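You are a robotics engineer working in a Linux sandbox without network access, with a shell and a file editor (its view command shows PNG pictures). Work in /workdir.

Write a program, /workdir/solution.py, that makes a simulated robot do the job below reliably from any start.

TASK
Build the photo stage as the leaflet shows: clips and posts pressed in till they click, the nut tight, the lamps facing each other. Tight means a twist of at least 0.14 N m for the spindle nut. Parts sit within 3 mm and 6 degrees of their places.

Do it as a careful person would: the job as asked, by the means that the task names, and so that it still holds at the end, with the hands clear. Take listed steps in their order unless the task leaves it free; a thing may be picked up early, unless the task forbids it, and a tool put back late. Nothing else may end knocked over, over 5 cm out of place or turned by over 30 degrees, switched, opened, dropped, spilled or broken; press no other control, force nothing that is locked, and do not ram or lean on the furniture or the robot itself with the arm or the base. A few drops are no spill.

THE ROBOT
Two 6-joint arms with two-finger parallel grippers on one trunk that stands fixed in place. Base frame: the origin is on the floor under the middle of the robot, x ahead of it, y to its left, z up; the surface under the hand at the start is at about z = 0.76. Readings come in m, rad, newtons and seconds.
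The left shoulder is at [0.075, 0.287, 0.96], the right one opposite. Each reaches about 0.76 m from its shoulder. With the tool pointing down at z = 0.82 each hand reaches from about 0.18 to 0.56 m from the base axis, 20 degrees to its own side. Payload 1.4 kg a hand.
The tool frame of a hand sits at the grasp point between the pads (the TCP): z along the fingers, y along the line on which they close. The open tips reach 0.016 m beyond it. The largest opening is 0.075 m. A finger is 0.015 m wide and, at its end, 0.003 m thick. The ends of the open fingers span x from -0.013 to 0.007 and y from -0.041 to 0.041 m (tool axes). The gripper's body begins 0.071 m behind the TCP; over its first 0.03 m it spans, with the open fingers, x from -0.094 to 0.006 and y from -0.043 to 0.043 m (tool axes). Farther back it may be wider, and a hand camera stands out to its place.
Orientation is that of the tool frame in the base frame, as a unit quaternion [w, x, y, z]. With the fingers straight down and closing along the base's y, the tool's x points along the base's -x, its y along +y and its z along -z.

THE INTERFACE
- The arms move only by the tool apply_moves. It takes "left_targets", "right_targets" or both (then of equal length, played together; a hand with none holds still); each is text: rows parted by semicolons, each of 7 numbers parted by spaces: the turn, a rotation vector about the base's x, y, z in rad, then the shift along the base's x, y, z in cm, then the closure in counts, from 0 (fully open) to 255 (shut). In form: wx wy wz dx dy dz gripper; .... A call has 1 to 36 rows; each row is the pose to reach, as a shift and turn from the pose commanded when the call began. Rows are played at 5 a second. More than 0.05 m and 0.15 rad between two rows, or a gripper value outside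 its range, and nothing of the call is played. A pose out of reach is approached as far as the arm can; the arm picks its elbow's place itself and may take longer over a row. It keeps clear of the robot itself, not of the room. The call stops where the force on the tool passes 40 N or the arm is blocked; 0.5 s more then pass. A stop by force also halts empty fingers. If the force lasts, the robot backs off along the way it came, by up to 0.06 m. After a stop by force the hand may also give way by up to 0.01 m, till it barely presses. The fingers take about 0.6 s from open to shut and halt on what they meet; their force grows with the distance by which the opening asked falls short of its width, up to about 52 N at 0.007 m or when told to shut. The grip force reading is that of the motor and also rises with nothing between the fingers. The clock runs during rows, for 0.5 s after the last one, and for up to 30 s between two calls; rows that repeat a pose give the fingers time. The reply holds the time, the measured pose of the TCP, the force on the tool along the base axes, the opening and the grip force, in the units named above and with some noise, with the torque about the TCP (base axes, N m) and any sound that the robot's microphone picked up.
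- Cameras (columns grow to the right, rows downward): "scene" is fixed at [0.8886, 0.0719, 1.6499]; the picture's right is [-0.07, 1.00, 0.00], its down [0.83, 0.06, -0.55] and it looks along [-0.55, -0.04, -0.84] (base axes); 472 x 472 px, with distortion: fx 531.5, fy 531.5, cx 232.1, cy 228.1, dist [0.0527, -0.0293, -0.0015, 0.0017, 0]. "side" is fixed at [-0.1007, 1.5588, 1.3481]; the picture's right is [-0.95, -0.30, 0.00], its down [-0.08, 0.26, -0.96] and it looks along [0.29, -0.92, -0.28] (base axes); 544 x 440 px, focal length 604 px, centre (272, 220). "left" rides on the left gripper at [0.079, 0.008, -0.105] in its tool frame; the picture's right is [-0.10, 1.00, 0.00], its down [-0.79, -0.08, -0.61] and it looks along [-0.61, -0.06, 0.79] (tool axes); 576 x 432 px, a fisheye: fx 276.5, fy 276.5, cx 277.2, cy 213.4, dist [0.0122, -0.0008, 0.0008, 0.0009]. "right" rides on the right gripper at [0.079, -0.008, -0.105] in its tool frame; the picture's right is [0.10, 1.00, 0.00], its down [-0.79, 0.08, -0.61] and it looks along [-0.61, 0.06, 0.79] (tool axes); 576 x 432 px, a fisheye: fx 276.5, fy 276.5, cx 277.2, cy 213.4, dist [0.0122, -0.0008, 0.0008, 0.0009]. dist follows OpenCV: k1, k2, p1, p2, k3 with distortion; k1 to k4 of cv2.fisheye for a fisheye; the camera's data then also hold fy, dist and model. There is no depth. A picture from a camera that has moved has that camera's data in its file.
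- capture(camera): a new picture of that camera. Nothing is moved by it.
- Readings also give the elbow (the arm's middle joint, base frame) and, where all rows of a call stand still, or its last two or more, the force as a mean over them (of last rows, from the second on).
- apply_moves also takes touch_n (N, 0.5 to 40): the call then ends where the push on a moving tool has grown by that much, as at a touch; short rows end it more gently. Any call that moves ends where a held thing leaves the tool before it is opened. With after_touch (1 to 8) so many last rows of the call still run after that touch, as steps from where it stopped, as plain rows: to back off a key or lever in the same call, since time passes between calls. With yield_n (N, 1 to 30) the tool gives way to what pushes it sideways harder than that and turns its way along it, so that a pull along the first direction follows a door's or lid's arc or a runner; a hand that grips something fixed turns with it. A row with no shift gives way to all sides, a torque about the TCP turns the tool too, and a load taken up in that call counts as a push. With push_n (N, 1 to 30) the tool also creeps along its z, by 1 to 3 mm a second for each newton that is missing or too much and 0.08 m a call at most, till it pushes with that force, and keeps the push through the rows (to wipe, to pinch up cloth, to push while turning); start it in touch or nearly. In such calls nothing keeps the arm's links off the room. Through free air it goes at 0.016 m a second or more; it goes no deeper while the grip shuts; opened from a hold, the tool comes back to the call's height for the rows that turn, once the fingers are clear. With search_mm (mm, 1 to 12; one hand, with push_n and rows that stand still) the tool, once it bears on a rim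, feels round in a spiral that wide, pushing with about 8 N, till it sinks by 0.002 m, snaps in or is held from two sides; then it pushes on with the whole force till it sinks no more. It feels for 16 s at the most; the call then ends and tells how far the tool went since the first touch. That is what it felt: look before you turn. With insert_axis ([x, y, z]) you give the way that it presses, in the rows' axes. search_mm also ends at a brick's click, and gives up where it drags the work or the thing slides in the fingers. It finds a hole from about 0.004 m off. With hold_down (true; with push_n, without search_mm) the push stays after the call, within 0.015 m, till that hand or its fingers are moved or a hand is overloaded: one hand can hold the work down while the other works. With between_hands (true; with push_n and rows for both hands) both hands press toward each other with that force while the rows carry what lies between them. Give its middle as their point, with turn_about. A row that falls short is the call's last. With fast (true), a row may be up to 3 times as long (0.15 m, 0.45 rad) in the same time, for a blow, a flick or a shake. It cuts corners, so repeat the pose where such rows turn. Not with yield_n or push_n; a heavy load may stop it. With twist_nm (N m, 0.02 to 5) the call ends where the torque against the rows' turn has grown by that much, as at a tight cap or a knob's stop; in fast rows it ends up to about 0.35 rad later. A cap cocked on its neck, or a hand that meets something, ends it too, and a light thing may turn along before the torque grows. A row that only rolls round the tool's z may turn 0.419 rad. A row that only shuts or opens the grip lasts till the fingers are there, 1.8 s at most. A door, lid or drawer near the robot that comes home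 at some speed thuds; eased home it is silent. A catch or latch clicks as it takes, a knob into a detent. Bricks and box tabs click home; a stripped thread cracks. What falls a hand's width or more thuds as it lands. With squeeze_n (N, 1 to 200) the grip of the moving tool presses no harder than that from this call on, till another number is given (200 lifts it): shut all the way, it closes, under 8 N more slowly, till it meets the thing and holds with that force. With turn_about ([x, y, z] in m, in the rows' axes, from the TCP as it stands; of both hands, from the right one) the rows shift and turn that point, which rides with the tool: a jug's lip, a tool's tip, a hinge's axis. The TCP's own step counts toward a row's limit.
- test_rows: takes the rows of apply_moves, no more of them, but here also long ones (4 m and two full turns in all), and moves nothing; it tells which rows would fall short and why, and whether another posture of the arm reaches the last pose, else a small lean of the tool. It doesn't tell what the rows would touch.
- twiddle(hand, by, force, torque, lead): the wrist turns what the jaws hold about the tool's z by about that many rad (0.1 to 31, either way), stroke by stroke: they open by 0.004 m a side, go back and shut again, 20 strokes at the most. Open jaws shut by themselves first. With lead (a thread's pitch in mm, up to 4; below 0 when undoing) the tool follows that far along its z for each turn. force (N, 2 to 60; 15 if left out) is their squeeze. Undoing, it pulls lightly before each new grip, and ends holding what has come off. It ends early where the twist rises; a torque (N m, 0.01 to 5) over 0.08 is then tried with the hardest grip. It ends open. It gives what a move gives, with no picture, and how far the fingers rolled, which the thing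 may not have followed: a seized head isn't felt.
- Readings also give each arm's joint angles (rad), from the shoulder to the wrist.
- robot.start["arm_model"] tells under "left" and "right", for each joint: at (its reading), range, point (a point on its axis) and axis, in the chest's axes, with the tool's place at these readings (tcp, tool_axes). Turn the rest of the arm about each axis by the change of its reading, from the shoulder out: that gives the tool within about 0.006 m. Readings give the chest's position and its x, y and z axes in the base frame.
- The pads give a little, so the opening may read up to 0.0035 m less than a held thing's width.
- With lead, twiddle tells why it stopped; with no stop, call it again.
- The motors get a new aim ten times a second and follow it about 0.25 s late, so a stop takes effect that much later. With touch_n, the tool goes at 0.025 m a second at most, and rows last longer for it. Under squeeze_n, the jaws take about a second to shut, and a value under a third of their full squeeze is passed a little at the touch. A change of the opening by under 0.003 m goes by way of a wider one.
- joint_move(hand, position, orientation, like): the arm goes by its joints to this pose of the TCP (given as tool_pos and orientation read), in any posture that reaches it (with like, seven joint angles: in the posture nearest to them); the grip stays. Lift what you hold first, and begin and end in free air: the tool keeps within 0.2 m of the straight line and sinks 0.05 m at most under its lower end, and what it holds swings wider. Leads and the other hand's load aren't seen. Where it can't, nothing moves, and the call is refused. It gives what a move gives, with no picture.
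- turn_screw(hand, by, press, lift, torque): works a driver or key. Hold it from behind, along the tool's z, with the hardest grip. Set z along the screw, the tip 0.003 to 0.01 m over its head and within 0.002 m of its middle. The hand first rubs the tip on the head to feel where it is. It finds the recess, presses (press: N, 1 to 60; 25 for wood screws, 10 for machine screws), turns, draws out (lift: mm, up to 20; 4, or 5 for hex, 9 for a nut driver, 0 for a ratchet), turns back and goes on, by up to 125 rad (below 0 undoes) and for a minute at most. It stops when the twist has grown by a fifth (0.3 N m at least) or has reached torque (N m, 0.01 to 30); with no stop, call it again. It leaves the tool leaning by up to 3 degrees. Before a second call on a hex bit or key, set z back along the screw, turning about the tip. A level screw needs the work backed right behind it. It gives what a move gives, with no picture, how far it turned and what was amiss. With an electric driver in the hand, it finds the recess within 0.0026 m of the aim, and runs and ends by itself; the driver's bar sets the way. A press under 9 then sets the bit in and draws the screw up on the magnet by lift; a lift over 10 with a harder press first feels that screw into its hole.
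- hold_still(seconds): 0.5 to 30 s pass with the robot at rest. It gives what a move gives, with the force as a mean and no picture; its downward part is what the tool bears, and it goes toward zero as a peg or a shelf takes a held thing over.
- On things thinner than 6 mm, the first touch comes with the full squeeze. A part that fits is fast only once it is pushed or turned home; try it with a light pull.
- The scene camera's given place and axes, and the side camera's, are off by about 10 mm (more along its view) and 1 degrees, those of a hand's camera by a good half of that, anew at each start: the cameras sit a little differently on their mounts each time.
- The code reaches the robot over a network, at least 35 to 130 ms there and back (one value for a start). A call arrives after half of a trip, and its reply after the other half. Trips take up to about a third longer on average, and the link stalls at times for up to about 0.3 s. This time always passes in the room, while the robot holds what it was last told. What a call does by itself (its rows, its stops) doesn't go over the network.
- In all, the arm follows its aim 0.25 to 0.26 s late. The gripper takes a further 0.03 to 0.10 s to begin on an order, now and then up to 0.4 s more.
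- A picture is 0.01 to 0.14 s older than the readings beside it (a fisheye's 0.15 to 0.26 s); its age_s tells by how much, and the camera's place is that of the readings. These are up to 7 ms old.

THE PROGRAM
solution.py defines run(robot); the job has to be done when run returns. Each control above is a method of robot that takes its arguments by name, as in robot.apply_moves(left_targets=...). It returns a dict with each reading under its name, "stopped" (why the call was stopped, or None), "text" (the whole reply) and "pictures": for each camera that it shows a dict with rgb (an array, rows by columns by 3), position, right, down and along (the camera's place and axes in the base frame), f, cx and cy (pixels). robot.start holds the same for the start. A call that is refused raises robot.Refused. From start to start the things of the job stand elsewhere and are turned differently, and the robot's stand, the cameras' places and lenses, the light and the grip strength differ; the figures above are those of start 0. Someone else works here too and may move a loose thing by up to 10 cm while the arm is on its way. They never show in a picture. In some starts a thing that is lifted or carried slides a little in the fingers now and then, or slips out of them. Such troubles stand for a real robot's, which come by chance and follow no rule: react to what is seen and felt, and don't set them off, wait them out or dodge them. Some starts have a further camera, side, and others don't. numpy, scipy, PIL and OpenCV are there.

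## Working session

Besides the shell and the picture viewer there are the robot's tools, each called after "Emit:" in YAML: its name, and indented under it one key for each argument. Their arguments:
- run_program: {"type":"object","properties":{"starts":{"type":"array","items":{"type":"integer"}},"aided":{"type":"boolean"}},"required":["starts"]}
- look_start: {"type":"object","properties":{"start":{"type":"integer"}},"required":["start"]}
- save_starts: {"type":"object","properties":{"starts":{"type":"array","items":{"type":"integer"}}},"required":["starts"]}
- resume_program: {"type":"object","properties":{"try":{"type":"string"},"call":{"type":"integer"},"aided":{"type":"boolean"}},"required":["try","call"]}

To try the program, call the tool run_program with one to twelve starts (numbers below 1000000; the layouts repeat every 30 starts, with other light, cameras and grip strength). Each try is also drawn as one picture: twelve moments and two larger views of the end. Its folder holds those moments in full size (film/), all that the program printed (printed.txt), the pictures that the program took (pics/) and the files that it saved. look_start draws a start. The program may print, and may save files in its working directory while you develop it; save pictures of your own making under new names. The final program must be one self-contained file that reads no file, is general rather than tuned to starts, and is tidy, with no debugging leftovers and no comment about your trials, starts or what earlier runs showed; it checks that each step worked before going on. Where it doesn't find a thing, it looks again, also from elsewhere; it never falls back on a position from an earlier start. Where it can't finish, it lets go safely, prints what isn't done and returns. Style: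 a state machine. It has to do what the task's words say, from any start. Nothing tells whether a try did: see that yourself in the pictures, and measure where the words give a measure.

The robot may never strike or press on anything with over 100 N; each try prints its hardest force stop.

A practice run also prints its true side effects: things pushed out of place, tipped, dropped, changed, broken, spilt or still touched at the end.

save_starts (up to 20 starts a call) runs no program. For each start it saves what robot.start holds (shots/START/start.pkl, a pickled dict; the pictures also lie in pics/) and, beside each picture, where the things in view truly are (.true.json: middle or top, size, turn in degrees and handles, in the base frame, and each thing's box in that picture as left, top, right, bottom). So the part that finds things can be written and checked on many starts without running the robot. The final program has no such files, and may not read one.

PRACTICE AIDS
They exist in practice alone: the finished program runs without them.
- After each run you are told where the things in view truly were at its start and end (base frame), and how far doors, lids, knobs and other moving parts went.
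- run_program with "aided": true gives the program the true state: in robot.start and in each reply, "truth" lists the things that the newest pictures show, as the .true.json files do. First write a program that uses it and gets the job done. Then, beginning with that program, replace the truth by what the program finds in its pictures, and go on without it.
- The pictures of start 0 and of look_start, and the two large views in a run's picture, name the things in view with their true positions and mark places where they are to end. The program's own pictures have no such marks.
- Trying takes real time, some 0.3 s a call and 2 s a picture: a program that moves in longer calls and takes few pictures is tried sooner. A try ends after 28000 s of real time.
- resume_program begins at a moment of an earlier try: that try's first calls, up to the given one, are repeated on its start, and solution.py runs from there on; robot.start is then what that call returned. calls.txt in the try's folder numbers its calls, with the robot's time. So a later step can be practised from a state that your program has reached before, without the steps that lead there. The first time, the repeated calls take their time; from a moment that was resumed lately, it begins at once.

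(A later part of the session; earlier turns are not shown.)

```bash
cd /workdir && cat src/plan.py src/skills.py
```

```text
# ---------------------------------------------------------------- choosing grasps

SIDE_GAP = 0.007
LIFT, SHOVE = 0.045, 0.04
# with the elbow's angle under this, the arm can be set less and less finely
BENT = 1.15
# what it costs to put a part down and take it anew
DETOUR = 0.8
Option = collections.namedtuple('Option', 'cost hand grasp pose')
Plan = collections.namedtuple('Plan', 'take way then')


class Grasp:
    """A pose of the tool on a part, the point between the pads, and the part's width there.
    A flat grasp reaches down to what the part lies on; a rough one only serves to shift it."""

    def __init__(self, T, point, width, cost=0.0, flat=False, rough=False):
        self.T, self.point, self.width, self.cost, self.flat, self.rough = T, point, width, cost, flat, rough
        self.opening = width and min(OPENING, width + 2 * SIDE_GAP - 0.004 * rough)

    def turned(self, turn):
        return Grasp(turn @ self.T, apply(turn, self.point), self.width, self.cost, self.flat, self.rough)


def hand_gap(hand, T, width, P):
    """How far some points are from a hand at the pose T."""
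    P = apply(inv(T), P)
    return min(s.depth(P).min() for s in finger_solids(round(width * 1000)))


def hand_points(hand, T, width):
    balls = hand_balls(hand, round(width * 1000))
    return apply(T, balls[balls[:, 3] == 0, :3])


@functools.lru_cache(None)
def grasps_of(name):
    kind, grasps = KINDS[name], []
    for hold in kind.holds:
        frame = {'x': rz(np.pi / 2), 'y': np.eye(3), 'z': rx(np.pi / 2)}[hold.axis]
        flips = (0, np.pi) if len(kind.turns) == 1 or hold.axis == 'z' else (0,)
        for lean, flip in itertools.product(np.radians(np.arange(-180, 180, 6) + 2), flips):
            R = frame @ rz(flip) @ ry(-lean) @ DOWN
            T = pose(R, hold.point - hold.depth * R[:, 2])
            if hold.floor is not None:
                if abs(lean) > 0.85:
                    continue
                T[2, 3] += hold.floor - apply(T, [(-0.006, 0, 0.016), (0.0063, 0, 0.016)])[:, 2].min()
            P = hand_points('left', T, hold.width + 0.002)
            palm = finger_solids(0)[2].depth(apply(inv(T), kind.skin)).min()
            if palm > 0.01 and min(s.depth(P).min() for s in kind.solids if s.thick) > 0:
                grasps.append(Grasp(T, apply(T, hold.depth * UP), hold.width, hold.cost, hold.floor is not None))
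    return grasps


def rough_grasps(kind, P):
    """Grasps from all sides on a part that lies at P, whichever way its faces look."""
    points, grasps = apply(P, kind.skin), []
    middle, low, top = apply(P, kind.middle), points[:, 2].min(), points[:, 2].max()
    for heading in np.radians(np.arange(0, 360, 8)):
        across = rz(heading)[:, 1]
        reach = (points - middle) @ across
        skew = np.arccos(np.abs(across @ P[:3, :3]).max())
        for lean, sunk in itertools.product(np.radians([-20, 0, 15, 27, 35, 39, 43, 47, 51]), (0.017, 0.011, 0.007)):
            point = np.r_[(middle + across * (reach.max() + reach.min()) / 2)[:2], max(top - sunk, low + 0.003) + 0.002]
            grasps.append(Grasp(inv(P) @ backed(tool_pose(point, heading, lean), 0.012), apply(inv(P), point),
                                np.ptp(reach), 2 * skew + 60 * (0.017 - sunk), rough=True))
    return grasps


def pokes_of(kind):
    """Poses in which the fingertips press on a part's top: shut, or one on each side of a clip's slot."""
    pokes, top = [], kind.skin[:, 2].max() * UP
    frames = [(np.eye(3), 0.0)] if kind.round else [(np.eye(3), 0.011), (rz(np.pi / 2), 0.0)]
    for (frame, width), lean in itertools.product(frames, np.radians(np.arange(-16, 50, 6))):
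        R = frame @ ry(-lean) @ DOWN
        tip = np.array([np.clip(-R[2, 0] / 0.17, -1, 1) * 0.006, 0, 0.016])
        pokes.append(Grasp(pose(R, top - R @ tip), top, width))
    return pokes


def shoves(kind, P, way):
    """Poses from which the shut fingertips, leaning far out, shove a part that lies at P along a level way."""
    points, middle, grasps = apply(P, kind.skin), apply(P, kind.middle), []
    behind = middle + way * (((points - middle) @ way).min() - 0.004)
    for heading, lean, roll, sunk in itertools.product(range(-70, 71, 10), range(44, 65, 4),
                                                       (-105, -90, -75, -60, 60, 75, 90, 105), (0.005, 0.007)):
        R = tool_pose(middle, *np.radians([heading, lean]))[:3, :3] @ rz(np.radians(roll))
        tips = hand_points('left', pose(R), 0.0)
        lowest = tips[:, 2].min()
        blade = tips[tips[:, 2] < lowest + sunk]
        T = pose(R, np.r_[(behind - blade[(blade @ way).argmax()])[:2], points[:, 2].max() - sunk - lowest])
        grasps.append(Grasp(inv(P) @ T, apply(inv(P), behind), 0.0, abs(R[:, 2] @ way) - 100 * sunk + 0.7))
    return grasps


def hands_gap(giver, A, a, taker, B, b):
    """The gap between two hands with these poses and openings."""
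    if balls_gap(*(moved(T, balls[balls[:, 3] > 0]) for T, balls in
                   ((A, hand_balls(giver, 0)), (B, hand_balls(taker, 0))))) < 0.006:
        return 0.0
    return min(hand_gap(giver, A, a, hand_points(taker, B, b)), hand_gap(taker, B, b, hand_points(giver, A, a)))


def backed(T, d):
    return T @ pose(None, -d * UP)


class Planner:
    """Finds how to bring a thing to a pose: straight, by way of the board, or from hand to hand.
    A whim above zero shakes up the costs, so that other grasps get their turn."""

    def __init__(self, world, thing, board, whim=0):
        self.world, self.thing, self.board, self.kind = world, thing, board, thing.kind
        self.whim, self.chance = min(0.4 * whim, 1.0), np.random.default_rng(whim)
        self.rooms = {hand: Room(world, hand, but=[thing], other=False) for hand in HANDS}
        self.held, self.easy = thing.parent in HANDS, whim > 1
        self.stances = {}

    def effort(self, hand, grasp, P, rise, slack):
        T = P @ grasp.T
        if T[2, 2] > 0.2:
            return np.inf
        q = self.world.joints_for(hand, T, False)
        least = leeway(q)
        if least >= slack:
            least = min(least, 0.03 + leeway(self.world.joints_for(hand, shifted(T, rise * UP), False)))
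        return np.inf if least < slack else 4 * max(0, 0.25 - least) + 1.2 * max(0, BENT - q[2]) + (1 + T[2, 2])

    def squeeze(self, hand, grasp, P, rise, need):
        """A cost for how little room an open hand has on its way down to a grasp."""
        least = 0.008
        for h in (0.006 if self.held and grasp.flat else 0.0025, 0.02, rise):
            T = shifted(P @ grasp.T, h * UP)
            gap_here = self.rooms[hand].clearance(self.world.joints_for(hand, T, False), grasp.opening, T, 0.008)
            if gap_here < need:
                return np.inf
            least = min(least, gap_here + 0.004 * (grasp.flat and h < 0.01))
        return 100 * (0.008 - least)

    def best(self, hand, grasp, goals, rise, bound=np.inf, easy=False):
        """The cheapest of some (cost, pose) goals for one grasp, or None."""
        slack, need = (0.0, 0.0005) if easy or self.easy else (0.03, 0.002)
        found = None
        efforts = [(cost + self.effort(hand, grasp, P, rise, slack), i) for i, (cost, P) in enumerate(goals)]
        for cost, i in sorted(efforts):
            if cost >= bound:
                break
            cost += self.squeeze(hand, grasp, goals[i][1], rise, need)
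            if cost < bound:
                bound, found = cost, Option(cost, hand, grasp, goals[i][1])
        return found

    def options(self, goals, rise, grasps=None):
        """All grasps that serve at one of the goals, the cheapest first."""
        found = [self.best(hand, grasp, goals, rise) for hand in HANDS for grasp in grasps or grasps_of(self.thing.name)]
        found = [o._replace(cost=o.cost + o.grasp.cost + self.whim * self.chance.uniform(0, 2)) for o in found if o]
        return sorted(found, key=lambda o: o.cost)

    def alike(self, P, cost=0.0):
        return [(cost, P @ turn) for turn in self.kind.turns]

    def straight(self, starts, goals, rise, suits=None):
        """The cheapest pair of a start and one of the goals with the same grasp, or None."""
        bound, found = np.inf, None
        for start in starts:
            if start.cost >= bound:
                continue
            some = goals if suits is None else [goal for goal in goals if suits(start, goal[1])]
            end = self.best(start.hand, start.grasp, some, rise, bound - start.cost, self.held)
            if end:
                bound, found = start.cost + end.cost, (start, end)
        return found

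    def spots(self, count=5):
        """Free places on the board, within reach of both hands where that can be."""
        B, size = self.world.pose(self.board), self.kind.size
        room = self.rooms['left']
        places = apply(B, [(x, y, 0) for x in np.arange(-0.135, 0.14, 0.015) for y in np.arange(-0.29, 0.3, 0.015)])
        inside = (np.abs(apply(inv(B), places)[:, :2]) < np.array([0.155, 0.315]) - size).all(1)
        free = np.min([s.depth(apply(into, places + 0.005 * UP)) for s, into in room.solids
                       if s is not self.board.solids[0]], axis=0) - size
        far = np.max([np.abs(np.linalg.norm((places - shoulder(h))[:, :2], axis=1) - 0.36) for h in HANDS], axis=0)
        costs = 6 * far + 25 * np.maximum(0.04 - free, 0) + self.whim * self.chance.uniform(0, 1, len(far))
        costs[~inside | (free < 0.008)] = np.inf
        chosen = []
        for i in np.argsort(costs):
            if costs[i] < np.inf and len(chosen) < count and all(np.linalg.norm(places[i] - p) > 0.05 for p in chosen):
                chosen.append(places[i])
        return chosen

    def layings(self, rest):
        """Poses in which the thing could be put down in one way of lying."""
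        upright = abs(rest[2, 2]) > 0.9
        yaws = np.arange(0, 2 * np.pi / (len(self.kind.turns) if upright else 1) - 0.01, np.pi / 9)
        return [pose(rz(yaw), spot) @ rest for spot in self.spots() for yaw in yaws]

    def stops(self, rest, ends):
        """Where the thing could be put down so that one of the ending grasps can take it from there."""
        goals = []
        for P in self.layings(rest):
            bound = np.inf
            for end in ends[:30]:
                again = self.best(end.hand, end.grasp, self.alike(P), LIFT, bound - end.cost)
                bound = end.cost + again.cost if again else bound
            goals += self.alike(P, bound) if bound < np.inf else []
        return goals

    def handy(self, rest):
        """Places to put the thing down at where no end is in sight yet, with costs left to chance."""
        rng = np.random.default_rng(int(1e6 * abs(self.world.pose(self.thing)[0, 3])))
        return [goal for P in self.layings(rest) for goal in self.alike(P, rng.uniform(0, 2) - rest[2, 2])]

    def meeting(self, start, taker, grasp):
        """Where in the air the thing could be while both hands hold it."""
        giver, world = start.hand, self.world
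        if giver not in self.stances:
            rng, self.stances[giver] = np.random.default_rng(0), []
            for _ in range(2500):
                T = tool_pose(rng.uniform((0.3, -0.1, 0.95), (0.48, 0.1, 1.1)),
                              -SIDE[giver] * rng.uniform(-0.6, 2.2), rng.uniform(-0.3, 1.9))
                T[:3, :3] = T[:3, :3] @ rz(rng.uniform(-1.8, 1.8))
                qs = [world.joints_for(giver, backed(T, d), False) for d in (0, 0.04)]
                if min(map(leeway, qs)) > 0.12:
                    self.stances[giver].append((min(map(leeway, qs)), qs[0], T))
        found, across = [], inv(start.grasp.T) @ grasp.T
        for least, q, T in self.stances[giver]:
            other = world.joints_for(taker, T @ across, False)
            if leeway(other) > 0.1:
                least = min(least, leeway(other), leeway(world.joints_for(taker, backed(T @ across, 0.05), False)))
                found += [(min(least, 0.35) - 0.3 * T[2, 3], len(found), q, T, other)] if least > 0.1 else []
        for _, _, q, T, other in sorted(found, reverse=True)[:25]:
            room, P = self.rooms[giver], T @ inv(start.grasp.T)
            mine, theirs = room.balls(giver, q, T, 0.02), room.balls(taker, other, T @ across, 0.02)
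            if (min(arms_gap(mine[-12:], theirs), arms_gap(theirs[-12:], mine)) > 0.02
                    and apply(P, self.kind.skin)[:, 2].min() > 0.92 and room.clearance(q, 0.02, T) > 0.025
                    and self.rooms[taker].clearance(other, 0.02, T @ across) > 0.025):
                return P
        return None

    def through_air(self, starts, ends):
        need = 0.002 if self.held else 0.004
        pairs = []
        for start, turn in itertools.product(starts, self.kind.turns[::2 if self.kind.round else 1]):
            for end in ends:
                along = start.grasp.T[:3, 2] @ turn[:3, :3] @ end.grasp.T[:3, 2]
                if end.hand != start.hand and along < 0.35:
                    pairs.append((start.cost + end.cost + max(along, -0.4), len(pairs), start, end, turn))
        searches = 0
        for _, _, start, end, turn in sorted(pairs)[:6000]:
            a, b = start.grasp, end.grasp.turned(turn)
            if all(hands_gap(start.hand, backed(a.T, da), wa, end.hand, backed(b.T, db), wb) > need for da, wa, db, wb in
                   ((0, a.width, 0, b.opening), (0, a.opening, 0, b.width), (0, a.width, 0.012, b.opening),
                    (0.012, a.opening, 0, b.width))):
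                P, searches = self.meeting(start, end.hand, b), searches + 1
                if P is not None:
                    return start, Option(end.cost, end.hand, b, P)
                if searches > 120:
                    break
        return None

    def nearer(self):
        """How to shove a thing that lies out of reach along a free way towards an arm, or None."""
        now, found = self.world.pose(self.thing), []
        skin, room = apply(now, self.kind.skin), self.rooms['left']
        for turn in np.radians(np.arange(75, 286, 15)):
            way = rz(turn)[:, 0]
            swept = np.concatenate([skin + s * SHOVE * way + 0.003 * UP for s in (0.5, 1, 1.2)])
            gain = np.subtract(*(min(np.linalg.norm(now[:3, 3] + d * way - shoulder(h)) for h in HANDS) for d in (0, SHOVE)))
            if gain > 0.3 * SHOVE and min(solid.depth(apply(into, swept)).min() for solid, into in room.solids) > 0.002:
                starts = self.options([(1 - gain / SHOVE, now)], LIFT, shoves(self.kind, now, way))
                found.append(self.straight(starts, [(0.0, shifted(now, SHOVE * way))], LIFT))
        return min(filter(None, found), key=lambda pair: pair[0].cost + pair[1].cost, default=None)

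    def starts(self, grasp=None):
        now = self.world.pose(self.thing)
        return [Option(0.0, self.thing.parent, grasp, now)] if self.held else self.options(self.alike(now), LIFT)

    def direct(self, starts, goal, step):
        """The grasp and the turn with which the thing goes straight to its seat; a nut needs room to turn on."""
        def spins(start, P):
            return all(leeway(self.world.joints_for(start.hand, P @ pose(rz(-a)) @ start.grasp.T, False)) > 0.08
                       for a in (0.5, 1.0, 1.5))

        return self.straight([start for start in starts if not start.grasp.rough], self.alike(goal), step.rise,
                             spins if step.fix == 'screw' else None)

    def plan(self, goal, step, grasp=None):
        """The next grasp and what to do with it; grasp is the present one where the thing is held."""
        now, starts = self.world.pose(self.thing), self.starts(grasp)
        direct = self.direct(starts, goal, step)
        bound = direct[1].cost - DETOUR if direct else np.inf
        ends = [end for end in self.options(self.alike(goal), step.rise) if end.cost < bound] if bound > 0 else []
        rests = sorted(self.kind.rests, key=lambda rest: (rest[2, 2] < 0.9, -rest[2, :3] @ now[2, :3]))[:2]
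        for rest in rests:
            found = starts and ends and self.straight(starts, self.stops(rest, ends), LIFT)
            if found:
                return Plan(found[0], 'board', found[1])
        if direct:
            return Plan(direct[0], 'seat', direct[1])
        if not ends:
            raise Trouble('the place of the %s is out of reach' % step.title)
        if rests and not self.held:
            starts = starts + self.options([(1.0, now)], LIFT, rough_grasps(self.kind, now))
        if rests and (not self.held or grasp.rough):
            lying = min((rest @ turn for rest in self.kind.rests for turn in self.kind.turns),
                        key=lambda rest: -rest[2, :3] @ now[2, :3])
            found = self.straight(starts[:20], self.stops(lying, ends) or self.handy(lying), LIFT)
            if found:
                return Plan(found[0], 'board', found[1])
        starts = [start for start in starts if not start.grasp.rough]
        found = self.through_air(starts, ends)
        if found:
            return Plan(found[0], 'air', found[1])
        found = self.straight(starts[:12], [goal for rest in self.kind.rests for goal in self.handy(rest)], LIFT)
        if found:
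            return Plan(found[0], 'board', found[1])
        if self.held:
            return Plan(None, 'aside', None)
        found = self.thing.parent is None and self.kind.rests and self.nearer()
        if found:
            return Plan(found[0], 'shove', found[1])
        raise Trouble('no way to bring the %s to its place' % step.title)


# ---------------------------------------------------------------- handling parts

GRIP_FORCE = 40
SLIDE = np.diag(np.r_[np.radians([0.7, 4, 0.7]), 0.003, 0.0003, 0.003] ** 2)


def nearest_turn(kind, P, wanted):
    """The pose that looks the same as P and is nearest to a wanted one."""
    if not kind.round:
        return min((P @ turn for turn in kind.turns), key=lambda T: gap(T, wanted)[1])
    M = (inv(P) @ wanted)[:3, :3]
    return P @ pose(rz(np.arctan2(M[1, 0] - M[0, 1], M[0, 0] + M[1, 1])))


class Handler(Finder):
    """Takes parts, passes them on and puts them down."""

    def present_grasp(self, thing):
        return Grasp(inv(thing.T), self.grasp.point, self.grasp.width, flat=self.grasp.flat, rough=self.grasp.rough)

    def close_on(self, thing, hand, grasp):
        """Shuts the fingers, which square the part up and centre it; if they have it, notes it as held."""
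        world, arm = self.world, self.arms[hand]
        T = inv(world.tool(hand)) @ world.pose(thing)
        arm.shut(GRIP_FORCE / 2 if grasp.rough else GRIP_FORCE)
        if not max(0.5 * grasp.width if grasp.rough else grasp.width - 0.005, EMPTY) < arm.width < grasp.width + 0.004:
            return False
        R = rot(np.cross(T[:3, :3] @ grasp.T[:3, 1], [0, 1, 0])) @ T[:3, :3]
        cov = np.diag(np.r_[np.radians([1, 2, 1]), 0.0012, 0.0004, 0.0012] ** 2)
        world.put(thing, hand, pose(R, apply(T, grasp.point) * [1, 0, 1] - R @ grasp.point), about(cov, -R @ grasp.point))
        self.grasp = grasp
        return True

    def inspect(self, view, thing):
        """Takes in a thing from a close picture before it is grasped."""
        if thing.parent is None:
            self.world.loosen(thing, spread(0.4, 2, 1.5, 0.4))
        if not self.observe(view, thing, spread(2, 7, 5, 1)):
            raise self.lost(thing, 'is not where it was')

    def grip(self, thing, option):
        """Goes over a part, looks, and closes on it; gives False where the look calls for another grasp."""
        world, hand, arm = self.world, option.hand, self.arms[option.hand]
        grasp = option.grasp.turned(inv(world.pose(thing)) @ option.pose)
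        before = world.pose(thing)
        self.make_room(hand, [self.joints_for(hand, before @ grasp.T)])
        self.travel_to(hand, shifted(before @ grasp.T, LIFT * UP), OPENING)
        self.inspect(self.look(hand), thing)
        grasp = grasp.turned(inv(world.pose(thing)) @ nearest_turn(thing.kind, world.pose(thing), before))
        T = world.pose(thing) @ grasp.T
        far, turn = gap(T, option.pose @ option.grasp.T)
        if far > 0.007 or turn > 0.12:
            return False
        arm.open_to(grasp.opening)
        there = self.reach(hand, shifted(T, 0.006 * UP) if grasp.flat else T) < 0.006
        if there and grasp.flat:
            self.touch_down(hand, T)
        if not (there and self.close_on(thing, hand, grasp)):
            arm.open_to(grasp.opening)
            world.loosen(thing, spread(2, 5, 3, 1))
            raise Trouble('the %s hand did not get the %s' % (hand, thing.name))
        return True

    def look_at_load(self, view, thing):
        """Takes in a held part, which may have slid in the fingers."""
        slide = about(SLIDE, -thing.T[:3, :3] @ self.grasp.point)
        self.world.loosen(thing, slide / 16)
        return self.observe(view, thing, 4 * slide)

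    def let_go(self, thing, parent, T, cov):
        hand = thing.parent
        self.arms[hand].ease()
        self.arms[hand].open_to(self.grasp.opening)
        self.world.put(thing, parent, T, cov)
        self.lift(hand, LIFT)

    def put_down(self, thing, P):
        """Sets a held part down; a roughly held one has turned in the fingers, and has to be looked for anew."""
        world, hand = self.world, thing.parent
        self.make_room(hand, [self.joints_for(hand, P @ inv(thing.T))])
        self.travel_to(hand, shifted(P, 0.025 * UP) @ inv(thing.T))
        if not self.grasp.rough:
            self.look_at_load(self.look(hand), thing)
        if self.reach(hand, shifted(P, 0.007 * UP) @ inv(thing.T), 0.003) > 0.009:
            raise Trouble('something lies where the %s was to be put down' % thing.name)
        self.touch_down(hand, P @ inv(thing.T))
        self.let_go(thing, None, pose(P[:3, :3], np.r_[world.pose(thing)[:2, 3], P[2, 3]]), spread(0.5, 3, 2, 0.5))
        thing.found = not self.grasp.rough

    def set_aside(self, thing):
        """Puts a held part down just as it is held, on a free place if one is in reach."""
        world, hand, P = self.world, thing.parent, self.world.pose(thing)
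        foot = np.r_[apply(P, thing.kind.middle)[:2], apply(P, thing.kind.skin)[:, 2].min()]
        for spot in Planner(world, thing, self.board).spots():
            if leeway(world.joints_for(hand, shifted(P, spot - foot) @ inv(thing.T))) > 0.03:
                return self.put_down(thing, shifted(P, spot - foot))
        for _ in range(12):
            height = world.tool(hand)[2, 3]
            self.push(hand, (0, 0, 0), 2, 0.012)
            if world.tool(hand)[2, 3] > height - 0.004:
                break
        self.let_go(thing, None, world.pose(thing), spread(10, 10, 10, 10))

    def shove(self, thing, start, end):
        """Shoves a part nearer with the shut fingertips; it then has to be looked for anew."""
        world, hand = self.world, start.hand
        T, way = start.pose @ start.grasp.T, end.pose[:3, 3] - start.pose[:3, 3]
        self.make_room(hand, [self.joints_for(hand, T)])
        self.travel_to(hand, shifted(T, LIFT * UP), 0.04)
        self.inspect(self.look(hand), thing)
        T = shifted(T, apply(world.pose(thing), thing.kind.middle) - apply(start.pose, thing.kind.middle))
        self.arms[hand].open_to(0.0)
        if self.reach(hand, T) < 0.006:
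            self.glide(hand, shifted(T, way), 0.004)
            self.glide(hand, shifted(T, 0.9 * way))
        self.lift(hand, LIFT)
        thing.T, thing.found = end.pose, False

    def hand_over(self, thing, option):
        world, giver, taker, grasp = self.world, thing.parent, option.hand, option.grasp
        self.travel_to(giver, option.pose @ inv(thing.T))
        self.look_at_load(self.look(giver), thing)
        self.travel_to(taker, backed(world.pose(thing) @ grasp.T, 0.045), grasp.opening, polite=False)
        seen = self.look_at_load(self.look(taker), thing)
        self.reach(taker, backed(world.pose(thing) @ grasp.T, 0.036))
        seen |= self.look_at_load(self.look(taker), thing)
        T, given = world.pose(thing) @ grasp.T, self.grasp
        if not (seen and self.reach(taker, T, 0.0015) < 0.004 and self.close_on(thing, taker, grasp)):
            self.arms[taker].open_to(grasp.opening)
            self.glide(taker, backed(T, 0.05))
            raise Trouble('the %s hand did not get the %s' % (taker, thing.name))
        self.arms[giver].open_to(given.opening)
        self.glide(giver, backed(world.tool(giver), 0.04))
        self.check_hold(taker)
```

```bash
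cd /workdir && cat src/fitter.py
```

```text
# ---------------------------------------------------------------- fitting parts into their seats

# how far aside (mm) a part is set down at each try, and before which tries it is looked at
PECKS = ((0, 0), (0, 0), (1.5, 0), (-1.5, 0), (0, 1.5), (0, -1.5), (0, 0), (2, 2), (-2, -2), (2, -2), (-2, 2))
LOOKS = (0, 1, 6)


class Fitter(Handler):
    """Brings held parts into their seats, and looks how they sit."""

    def __init__(self, robot):
        super().__init__(robot)
        self.swerve = {'left': 0.0003, 'right': 0.0009}

    def host(self, step):
        return step.host.thing if step.host else self.base

    def goal(self, step):
        return self.world.pose(self.host(step)) @ step.seat

    def height(self, step):
        """How far a part is above its seat."""
        return (inv(self.goal(step)) @ self.world.pose(step.thing))[2, 3]

    def tool_at(self, step, height):
        """The pose of the tool at which the held part is at some height over its seat."""
        return shifted(self.world.pose(self.host(step)) @ step.turned, height * UP) @ inv(step.thing.T)

    def hover_pose(self, step):
        """The pose from which a dip of the shoulder brings the held part to the mouth of its seat."""
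        hand = step.thing.parent
        q = self.joints_for(hand, self.tool_at(step, step.entry))
        up = q + np.eye(6)[1] * step.hover / jacobian(hand, q)[5, 1]
        return self.world.rough_tool(hand, up) @ inv(self.world.rough_tool(hand, q)) @ self.tool_at(step, step.entry)

    def sight_stage(self, view, step):
        seen = self.observe(view, self.base, spread(0.05, 3, 4, 0.2))
        for mark in step.marks:
            self.observe(view, mark.thing, spread(0.3, 8, 0.2, 0.3) if mark.name == 'lamp' else None)
        return seen

    def sight(self, step, hands):
        """Looks at a held part and its seat; where the base doesn't show, it is looked for."""
        thing, seen = step.thing, False
        for hand in hands:
            view = self.look(hand)
            self.look_at_load(view, thing)
            seen |= self.sight_stage(view, step)
        if not seen and len(hands) > 1:
            self.world.loosen(self.base, spread(0, 15, 50, 0))
            self.lift(thing.parent, 0.06)
            self.find_base(OTHER[thing.parent])
            raise Trouble('the base was not where it had been')

    def watch(self, hand, step):
        """Brings a camera to see a held part and its seat from another side than the holder's camera does."""
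        world, holder, thing = self.world, OTHER[hand], step.thing
        point = self.goal(step)[:3, 3] + step.entry * UP
        room, own = Room(world, hand), unit(world.camera(holder)[:3, 3] - point)
        marks = np.concatenate([apply(world.pose(thing), thing.kind.skin[::len(thing.kind.skin) // 20 + 1]),
                                point + self.chance.normal(0, 0.004, (12, 3)) * [1, 1, 0]])
        hiding = [(finger_solids(round(self.arms[holder].width * 1000)), world.tool(holder))] + self.standing()
        views = []
        for q, T in viewpoints(world, hand, point + 0.01 * UP, 0.14, 0.4, self.chance, 1500, (-0.3, 1.1), 0.5):
            eye, over = (T @ MOUNTS[hand])[:3, 3], np.abs(apply(inv(self.board.T), T[:3, 3])[:2]) < (0.17, 0.32)
            way, far = unit(eye - point), np.linalg.norm(eye - point)
            if T[2, 3] > (0.84 if over.all() else 0.92):
                views.append((6 * far + abs(way @ own) + way[2] + 0.1 * np.abs(q - self.arms[hand].q).sum(), q, eye))
        best = None
        for cost, q, eye in sorted(views, key=lambda view: view[0])[:400]:
            if best and cost > best[0]:
                break
            if room.clearance(q, OPENING, far=0.035) > 0.03:
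                rays, far = unit(marks - eye), np.linalg.norm(marks - eye, axis=1)
                along = np.clip(rays @ (room.other[:, :3] - eye).T, 0, far[:, None])
                aside = np.linalg.norm(eye + along[..., None] * rays[:, None] - room.other[:, :3], axis=-1)
                cost += 3 * np.mean((cast(hiding, eye, rays)[0] < far - 0.012) | (aside < room.other[:, 3]).any(1))
                best = (cost, q) if not best or cost < best[0] else best
        if best is None or room.route(self.arms[hand].q, best[1], OPENING) is None:
            return False
        self.travel(hand, best[1], OPENING, polite=False)
        return True

    def check_room(self, step):
        """Makes sure that the hand, as it now holds the part, can bring it all the way home."""
        hand = step.thing.parent
        room = Room(self.world, hand, [step.thing], False)
        for height in (step.entry, 0.006 if self.grasp.flat else 0.0025):
            T = self.tool_at(step, height)
            if room.clearance(self.joints_for(hand, T), self.grasp.width, T) < -0.001:
                raise Trouble('the %s has slid too far in the fingers' % step.title)

    def insert(self, step):
        """Lines a held part up with its seat by two cameras, and tries until it has gone in."""
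        world, thing = self.world, step.thing
        hand, arm = thing.parent, self.arms[thing.parent]
        world.loosen(self.base, spread(0, 0.2, 0.4, 0))
        self.make_room(hand, [self.joints_for(hand, T) for T in (self.hover_pose(step), self.tool_at(step, 0))])
        self.travel_to(hand, shifted(self.hover_pose(step), 0.008 * UP))
        arm.ease()
        self.sight(step, [hand])
        self.glide(hand, self.hover_pose(step))
        hands = [hand] + [OTHER[hand]] * self.watch(OTHER[hand], step)
        for attempt, aside in enumerate(PECKS):
            if attempt in LOOKS:
                self.aim_at(step, (0, 0), 0.001)
                self.sight(step, hands)
                self.check_room(step)
            if self.aim_at(step, aside, 0.0004) > 0.003:
                continue
            arm.heard = []
            self.land(step, aside)
            if self.start_thread(step) if step.fix == 'screw' else self.enter(step) and self.slide_home(step):
                return self.centre(step, hands) if thing.name == 'backdrop' else None
            if abs(self.height(step) - step.entry) < 0.004 and step.fix != 'screw':
                world.note_height(thing, self.host(step), step.entry - 0.0003 - self.height(step))
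            arm.ease()
            if self.height(step) < step.entry - 0.004:
                self.lift(hand, step.entry + 0.002 - self.height(step))
            self.dip(hand, self.height(step) - step.entry - step.hover, thing.T[:3, 3])
        raise Trouble('the %s does not go into its seat' % step.title)

    def mouth(self, step, aside):
        """The pose of the tool at which the held part is at the mouth of its seat, and some mm aside."""
        return shifted(self.tool_at(step, step.entry), np.r_[aside, 0] / 1000)

    def across(self, hand):
        return rz(self.arms[hand].q[0])[:, 1]

    def land(self, step, aside):
        """Dips a part onto its seat, and learns how far the arm swerves across its own plane as it does so."""
        hand, point = step.thing.parent, step.thing.T[:3, 3]
        self.dip(hand, self.height(step) - step.entry + 0.005, point)
        miss = self.miss(hand, self.mouth(step, aside), point)[3:] @ self.across(hand)
        self.swerve[hand] = np.clip(self.swerve[hand] - 0.35 * np.clip(miss, -0.0012, 0.0012), -0.002, 0.002)

    def aim_at(self, step, aside, within):
        thing = step.thing
        hand, point = thing.parent, thing.T[:3, 3]
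        T = shifted(self.mouth(step, aside), -self.swerve[hand] * self.across(hand))
        e = self.foresee(hand, T, point)[0]
        astray = abs(self.height(step) - step.entry - step.hover - 0.003) > 0.01
        if astray or np.linalg.norm(e[3:]) > 0.005 or np.linalg.norm(e[:3]) > 0.06:
            self.glide(hand, self.hover_pose(step))
        return self.line_up(hand, T, point, within, not thing.kind.round)

    def enter(self, step):
        """Wiggles a part that has met the rim; tells whether it is past it."""
        for force, wiggle in ((2, 1.5), (4, 3)):
            if self.height(step) > step.entry - 0.0045:
                self.push(step.thing.parent, step.thing.T[:3, 3], force, 0.003, wiggle, 12)
        return self.height(step) < step.entry - 0.0045

    def slide_home(self, step):
        """Pushes a part on till it stops; gives False where it has gone past its seat, or stuck at the mouth."""
        hand, point = step.thing.parent, step.thing.T[:3, 3]
        stuck, height = 0, self.height(step)
        while stuck < 4 and not (step.fix == 'click' and self.arms[hand].clicked()):
            self.push(hand, point, (2, 4, 7, 10)[stuck], np.clip(height + 0.002, 0.002, 0.012), min(1.5 * stuck, 2.5),
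                      12 if stuck else 6)
            moved, height = height - self.height(step), self.height(step)
            if height < -0.005:
                return False
            if moved < 0.0015:
                if height < 0.002 and step.fix != 'click':
                    break
                stuck += 1
        return height < step.entry - 0.007 or self.arms[hand].clicked()

    def centre(self, step, hands):
        """Slides a card along its clips to the middle."""
        hand = step.thing.parent
        for _ in range(4):
            self.arms[hand].ease()
            self.sight(step, hands)
            along, across, _ = self.goal(step)[:3, :3].T
            miss = self.miss(hand, self.tool_at(step, 0), step.thing.T[:3, 3])[3:]
            if abs(miss @ along) < 0.001:
                break
            self.reach(hand, shifted(self.tool_at(step, 0.0005), -(miss @ across) * across), 0.0008)
        if self.height(step) > 0.0012:
            self.dip(hand, self.height(step) + 0.001, step.thing.T[:3, 3])

    def release(self, step):
        self.let_go(step.thing, self.host(step), step.place, spread(0.8, 2.5, 0.3, 1.5))

    def press_top(self, step):
        """Presses on a part's top with the fingertips, harder and harder; tells whether it has clicked."""
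        world, thing = self.world, step.thing
        planner = Planner(world, thing, self.board)
        options = planner.options(planner.alike(world.pose(thing)), 0.03, pokes_of(thing.kind))
        if not options:
            return False
        hand, poke = options[0].hand, options[0].grasp.turned(inv(world.pose(thing)) @ options[0].pose)
        arm, tip = self.arms[hand], apply(inv(poke.T), poke.point)
        self.make_room(hand, [self.joints_for(hand, options[0].pose @ options[0].grasp.T)])
        self.travel_to(hand, shifted(world.pose(thing) @ poke.T, 0.025 * UP), 0.04)
        view = self.look(hand)
        self.sight_stage(view, step)
        self.observe(view, thing)
        arm.open_to(poke.width)
        self.reach(hand, shifted(world.pose(thing) @ poke.T, 0.008 * UP), 0.001)
        arm.heard = []
        for force, travel in ((3, 0.008), (8, 0.002), (13, 0.002), (18, 0.002)):
            if not arm.clicked() and self.miss(hand, world.pose(thing) @ poke.T, tip)[5] < 0.006:
                self.push(hand, tip, force, travel, 0.0, 6)
        arm.ease()
        self.lift(hand, 0.03)
        return arm.clicked()

    def turn_straight(self, step):
        """Turns a lamp on its post."""
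        thing = step.thing
        planner = Planner(self.world, thing, self.board, step.troubles)
        options = planner.starts()
        if not options:
            raise Trouble('the %s is out of reach' % step.title)
        if self.grip(thing, options[0]):
            self.reach(thing.parent, self.tool_at(step, 0), 0.001)
            self.release(step)

    def examine(self, step, views):
        """Takes in a seated part from pictures; tells whether any showed it."""
        seen = False
        for view in views:
            self.sight_stage(view, step)
            seen |= self.observe(view, step.thing, spread(2, 8, 3 if step.name == 'backdrop' else 0.5, 6))
        return seen

    def fault(self, step):
        """What is amiss with a seated part: 'place', 'turn' or None."""
        kind, P = step.thing.kind, self.world.pose(step.thing)
        seat = nearest_turn(kind, self.goal(step), P)
        e, aside = offset(P, seat), np.linalg.norm((apply(P, kind.middle) - apply(seat, kind.middle))[:2])
        if e[5] > 0.0027 or np.linalg.norm(e[3:5]) > 0.0023 or aside > 0.0029 or np.linalg.norm(e[:2]) > 0.08:
            return 'place'
        return 'turn' if step.name == 'lamp' and abs(e[2]) > 0.05 else None


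# ---------------------------------------------------------------- the nut

NOTCH = 0.05
# how far (rad) the wrist's roll is held back beyond its friction: 0.001 stands for 0.01 N m
SNUG, ENOUGH, TIGHT = 0.021, 0.023, 0.031
# how far (rad) the nut surely runs free on its thread, and how far it is turned at the most
FREE_RUN, LONGEST_RUN = 35, 80


class NutFitter(Fitter):
    """Starts the nut on its thread, runs it down stroke by stroke, and tightens it."""

    def __init__(self, robot):
        super().__init__(robot)
        self.run_down = 0.0

    def arcs(self, hand, P, G, width, yaws):
        """The runs of yaws, clockwise, through which a hand can turn the nut at P with the grasp G."""
        room = Room(self.world, hand, [t for t in self.world.things if t.name in ('nut', 'platter')], False)

        def free(yaw):
            T = P @ pose(rz(yaw)) @ G
            q, over = (self.world.joints_for(hand, shifted(T, h * UP), False) for h in (0, 0.03))
            return leeway(q) > 0.07 and leeway(over) > 0.01 and room.clearance(q, width, T, 0.01) > 0.008

        return [list(run) for ok, run in itertools.groupby(yaws, free) if ok]

    def circle(self, hand, P, G, yaws, sink=0.0):
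        return [self.joints_for(hand, shifted(P, -sink * i / len(yaws) * UP) @ pose(rz(yaw)) @ G) for i, yaw in enumerate(yaws)]

    def start_thread(self, step):
        """Turns the nut, which lies on the spindle, and tries with a light pull whether the thread has caught."""
        world, nut = self.world, step.thing
        hand, arm, G = nut.parent, self.arms[nut.parent], inv(nut.T)
        self.push(hand, nut.T[:3, 3], 3, 0.002, 1.2, 9)
        arm.ease()
        P = world.pose(nut)
        arcs = self.arcs(hand, P, G, self.grasp.width, np.arange(0, -2.05, -0.1))
        if abs(self.height(step) - step.entry) > 0.006 or not arcs or arcs[0][0] < 0:
            return False
        goals = self.circle(hand, P, G, arcs[0], 0.0015)
        self.make_room(hand, goals)
        arm.send(arm.lead(goals))
        arm.ease()
        height = self.height(step)
        self.dip(hand, -0.009, nut.T[:3, 3])
        self.run_down = -arcs[0][-1]
        return self.height(step) < height + 0.005

    def best_stroke(self, step):
        """The hand, the grasp and the yaws of the longest stroke."""
        strokes = []
        for hand, grasp in itertools.product(HANDS, grasps_of('nut')):
            if -0.1 < grasp.T[0, 2] < 0.5:
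                G = shifted(grasp.T, 0.003 * UP)
                strokes += [(hand, G, arc) for arc in self.arcs(hand, self.goal(step), G, 0.046, np.arange(6.3, -6.3, -0.1))]
        if not strokes:
            raise Trouble('the spindle is out of reach')
        hand, G, arc = max(strokes, key=lambda stroke: min(len(stroke[2]), 40) - 25 * stroke[1][0, 2] ** 2)
        return hand, G, np.arange(arc[0], max(arc[-1], arc[0] - 4.2), -NOTCH)

    def held_back(self, arm):
        return arm.q[5] - arm.aim[5] - arm.band(arm.q)[1, 5]

    def pinch(self, hand, P, G, force):
        """Shuts the fingers on the nut: higher where they meet the platter's hub, lower where they meet nothing."""
        arm = self.arms[hand]
        for _ in range(4):
            self.reach(hand, P @ G)
            arm.shut(force)
            if 0.02 < arm.width < 0.03:
                return P
            P = shifted(P, (0.002 if arm.width > 0.025 else -0.003) * UP)
            arm.open_to(0.046)
        raise Trouble('the fingers did not get the nut')

    def stroke(self, hand, P, G, yaws):
        """Grips the nut and turns it till the arc ends or the twist has risen; gives the turn and the last twist.
        While it should run free, the grip is so light that it slips rather than turn the base."""
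        arm, free = self.arms[hand], int((FREE_RUN - self.run_down) / NOTCH)
        P = self.pinch(hand, P, pose(rz(yaws[0])) @ G, 14 if free > 0 else GRIP_FORCE)
        goals, k, twist = self.circle(hand, P, G, yaws, 0.0006), 0, 0.0
        while k < min(len(goals) - 1, free if free > 0 else 99) and twist < SNUG:
            k, last = min(min(k + 36, free) if free > 0 else k + 3, len(goals) - 1), k
            aims = arm.lead(goals[k:last:-2][::-1])
            arm.send(aims + aims[-1:])
            twist = self.held_back(arm)
        if twist >= SNUG and free <= 0:
            rate = (goals[k] - goals[k - 1]) / NOTCH
            for _ in range(8):
                if twist < TIGHT:
                    arm.send([arm.aim + rate * 0.025 * s for s in (0.5, 1, 1)])
                    twist = self.held_back(arm)
        arm.ease()
        arm.open_to(0.046)
        self.run_down += k * NOTCH
        return k * NOTCH, twist

    def tighten(self, step):
        """Turns the nut until two grips in a row find it tight; gives the hand that did it."""
        hand, G, yaws = self.best_stroke(step)
        world, arm, tight = self.world, self.arms[hand], 0
        self.park(OTHER[hand])
        self.travel_to(hand, shifted(self.goal(step), 0.03 * UP) @ pose(rz(yaws[0])) @ G, 0.046)
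        for count in range(40):
            if count % 4 == 0 or tight:
                world.loosen(self.base, spread(0, 2 if tight else 0.3, 1.0, 0))
                self.sight_stage(self.look(hand), step)
            careful = self.run_down > FREE_RUN - NOTCH
            P = shifted(self.goal(step), np.interp(self.run_down, (0, FREE_RUN), (0.006, 0.001)) * UP)
            turn, twist = self.stroke(hand, P, G, yaws)
            tight = (careful and twist >= ENOUGH) * (1 + tight * (turn < 0.5))
            if tight == 2 or self.run_down > LONGEST_RUN:
                break
            back = yaws[:round(turn / NOTCH) + 1:2][::-1]
            arm.follow(self.circle(hand, shifted(P, 0.007 * UP), G, back))
        self.lift(hand, LIFT)
        world.loosen(self.base, spread(0, 3, 2, 0))
        if tight < 2:
            raise Trouble('the nut does not get tight')
        return hand
```

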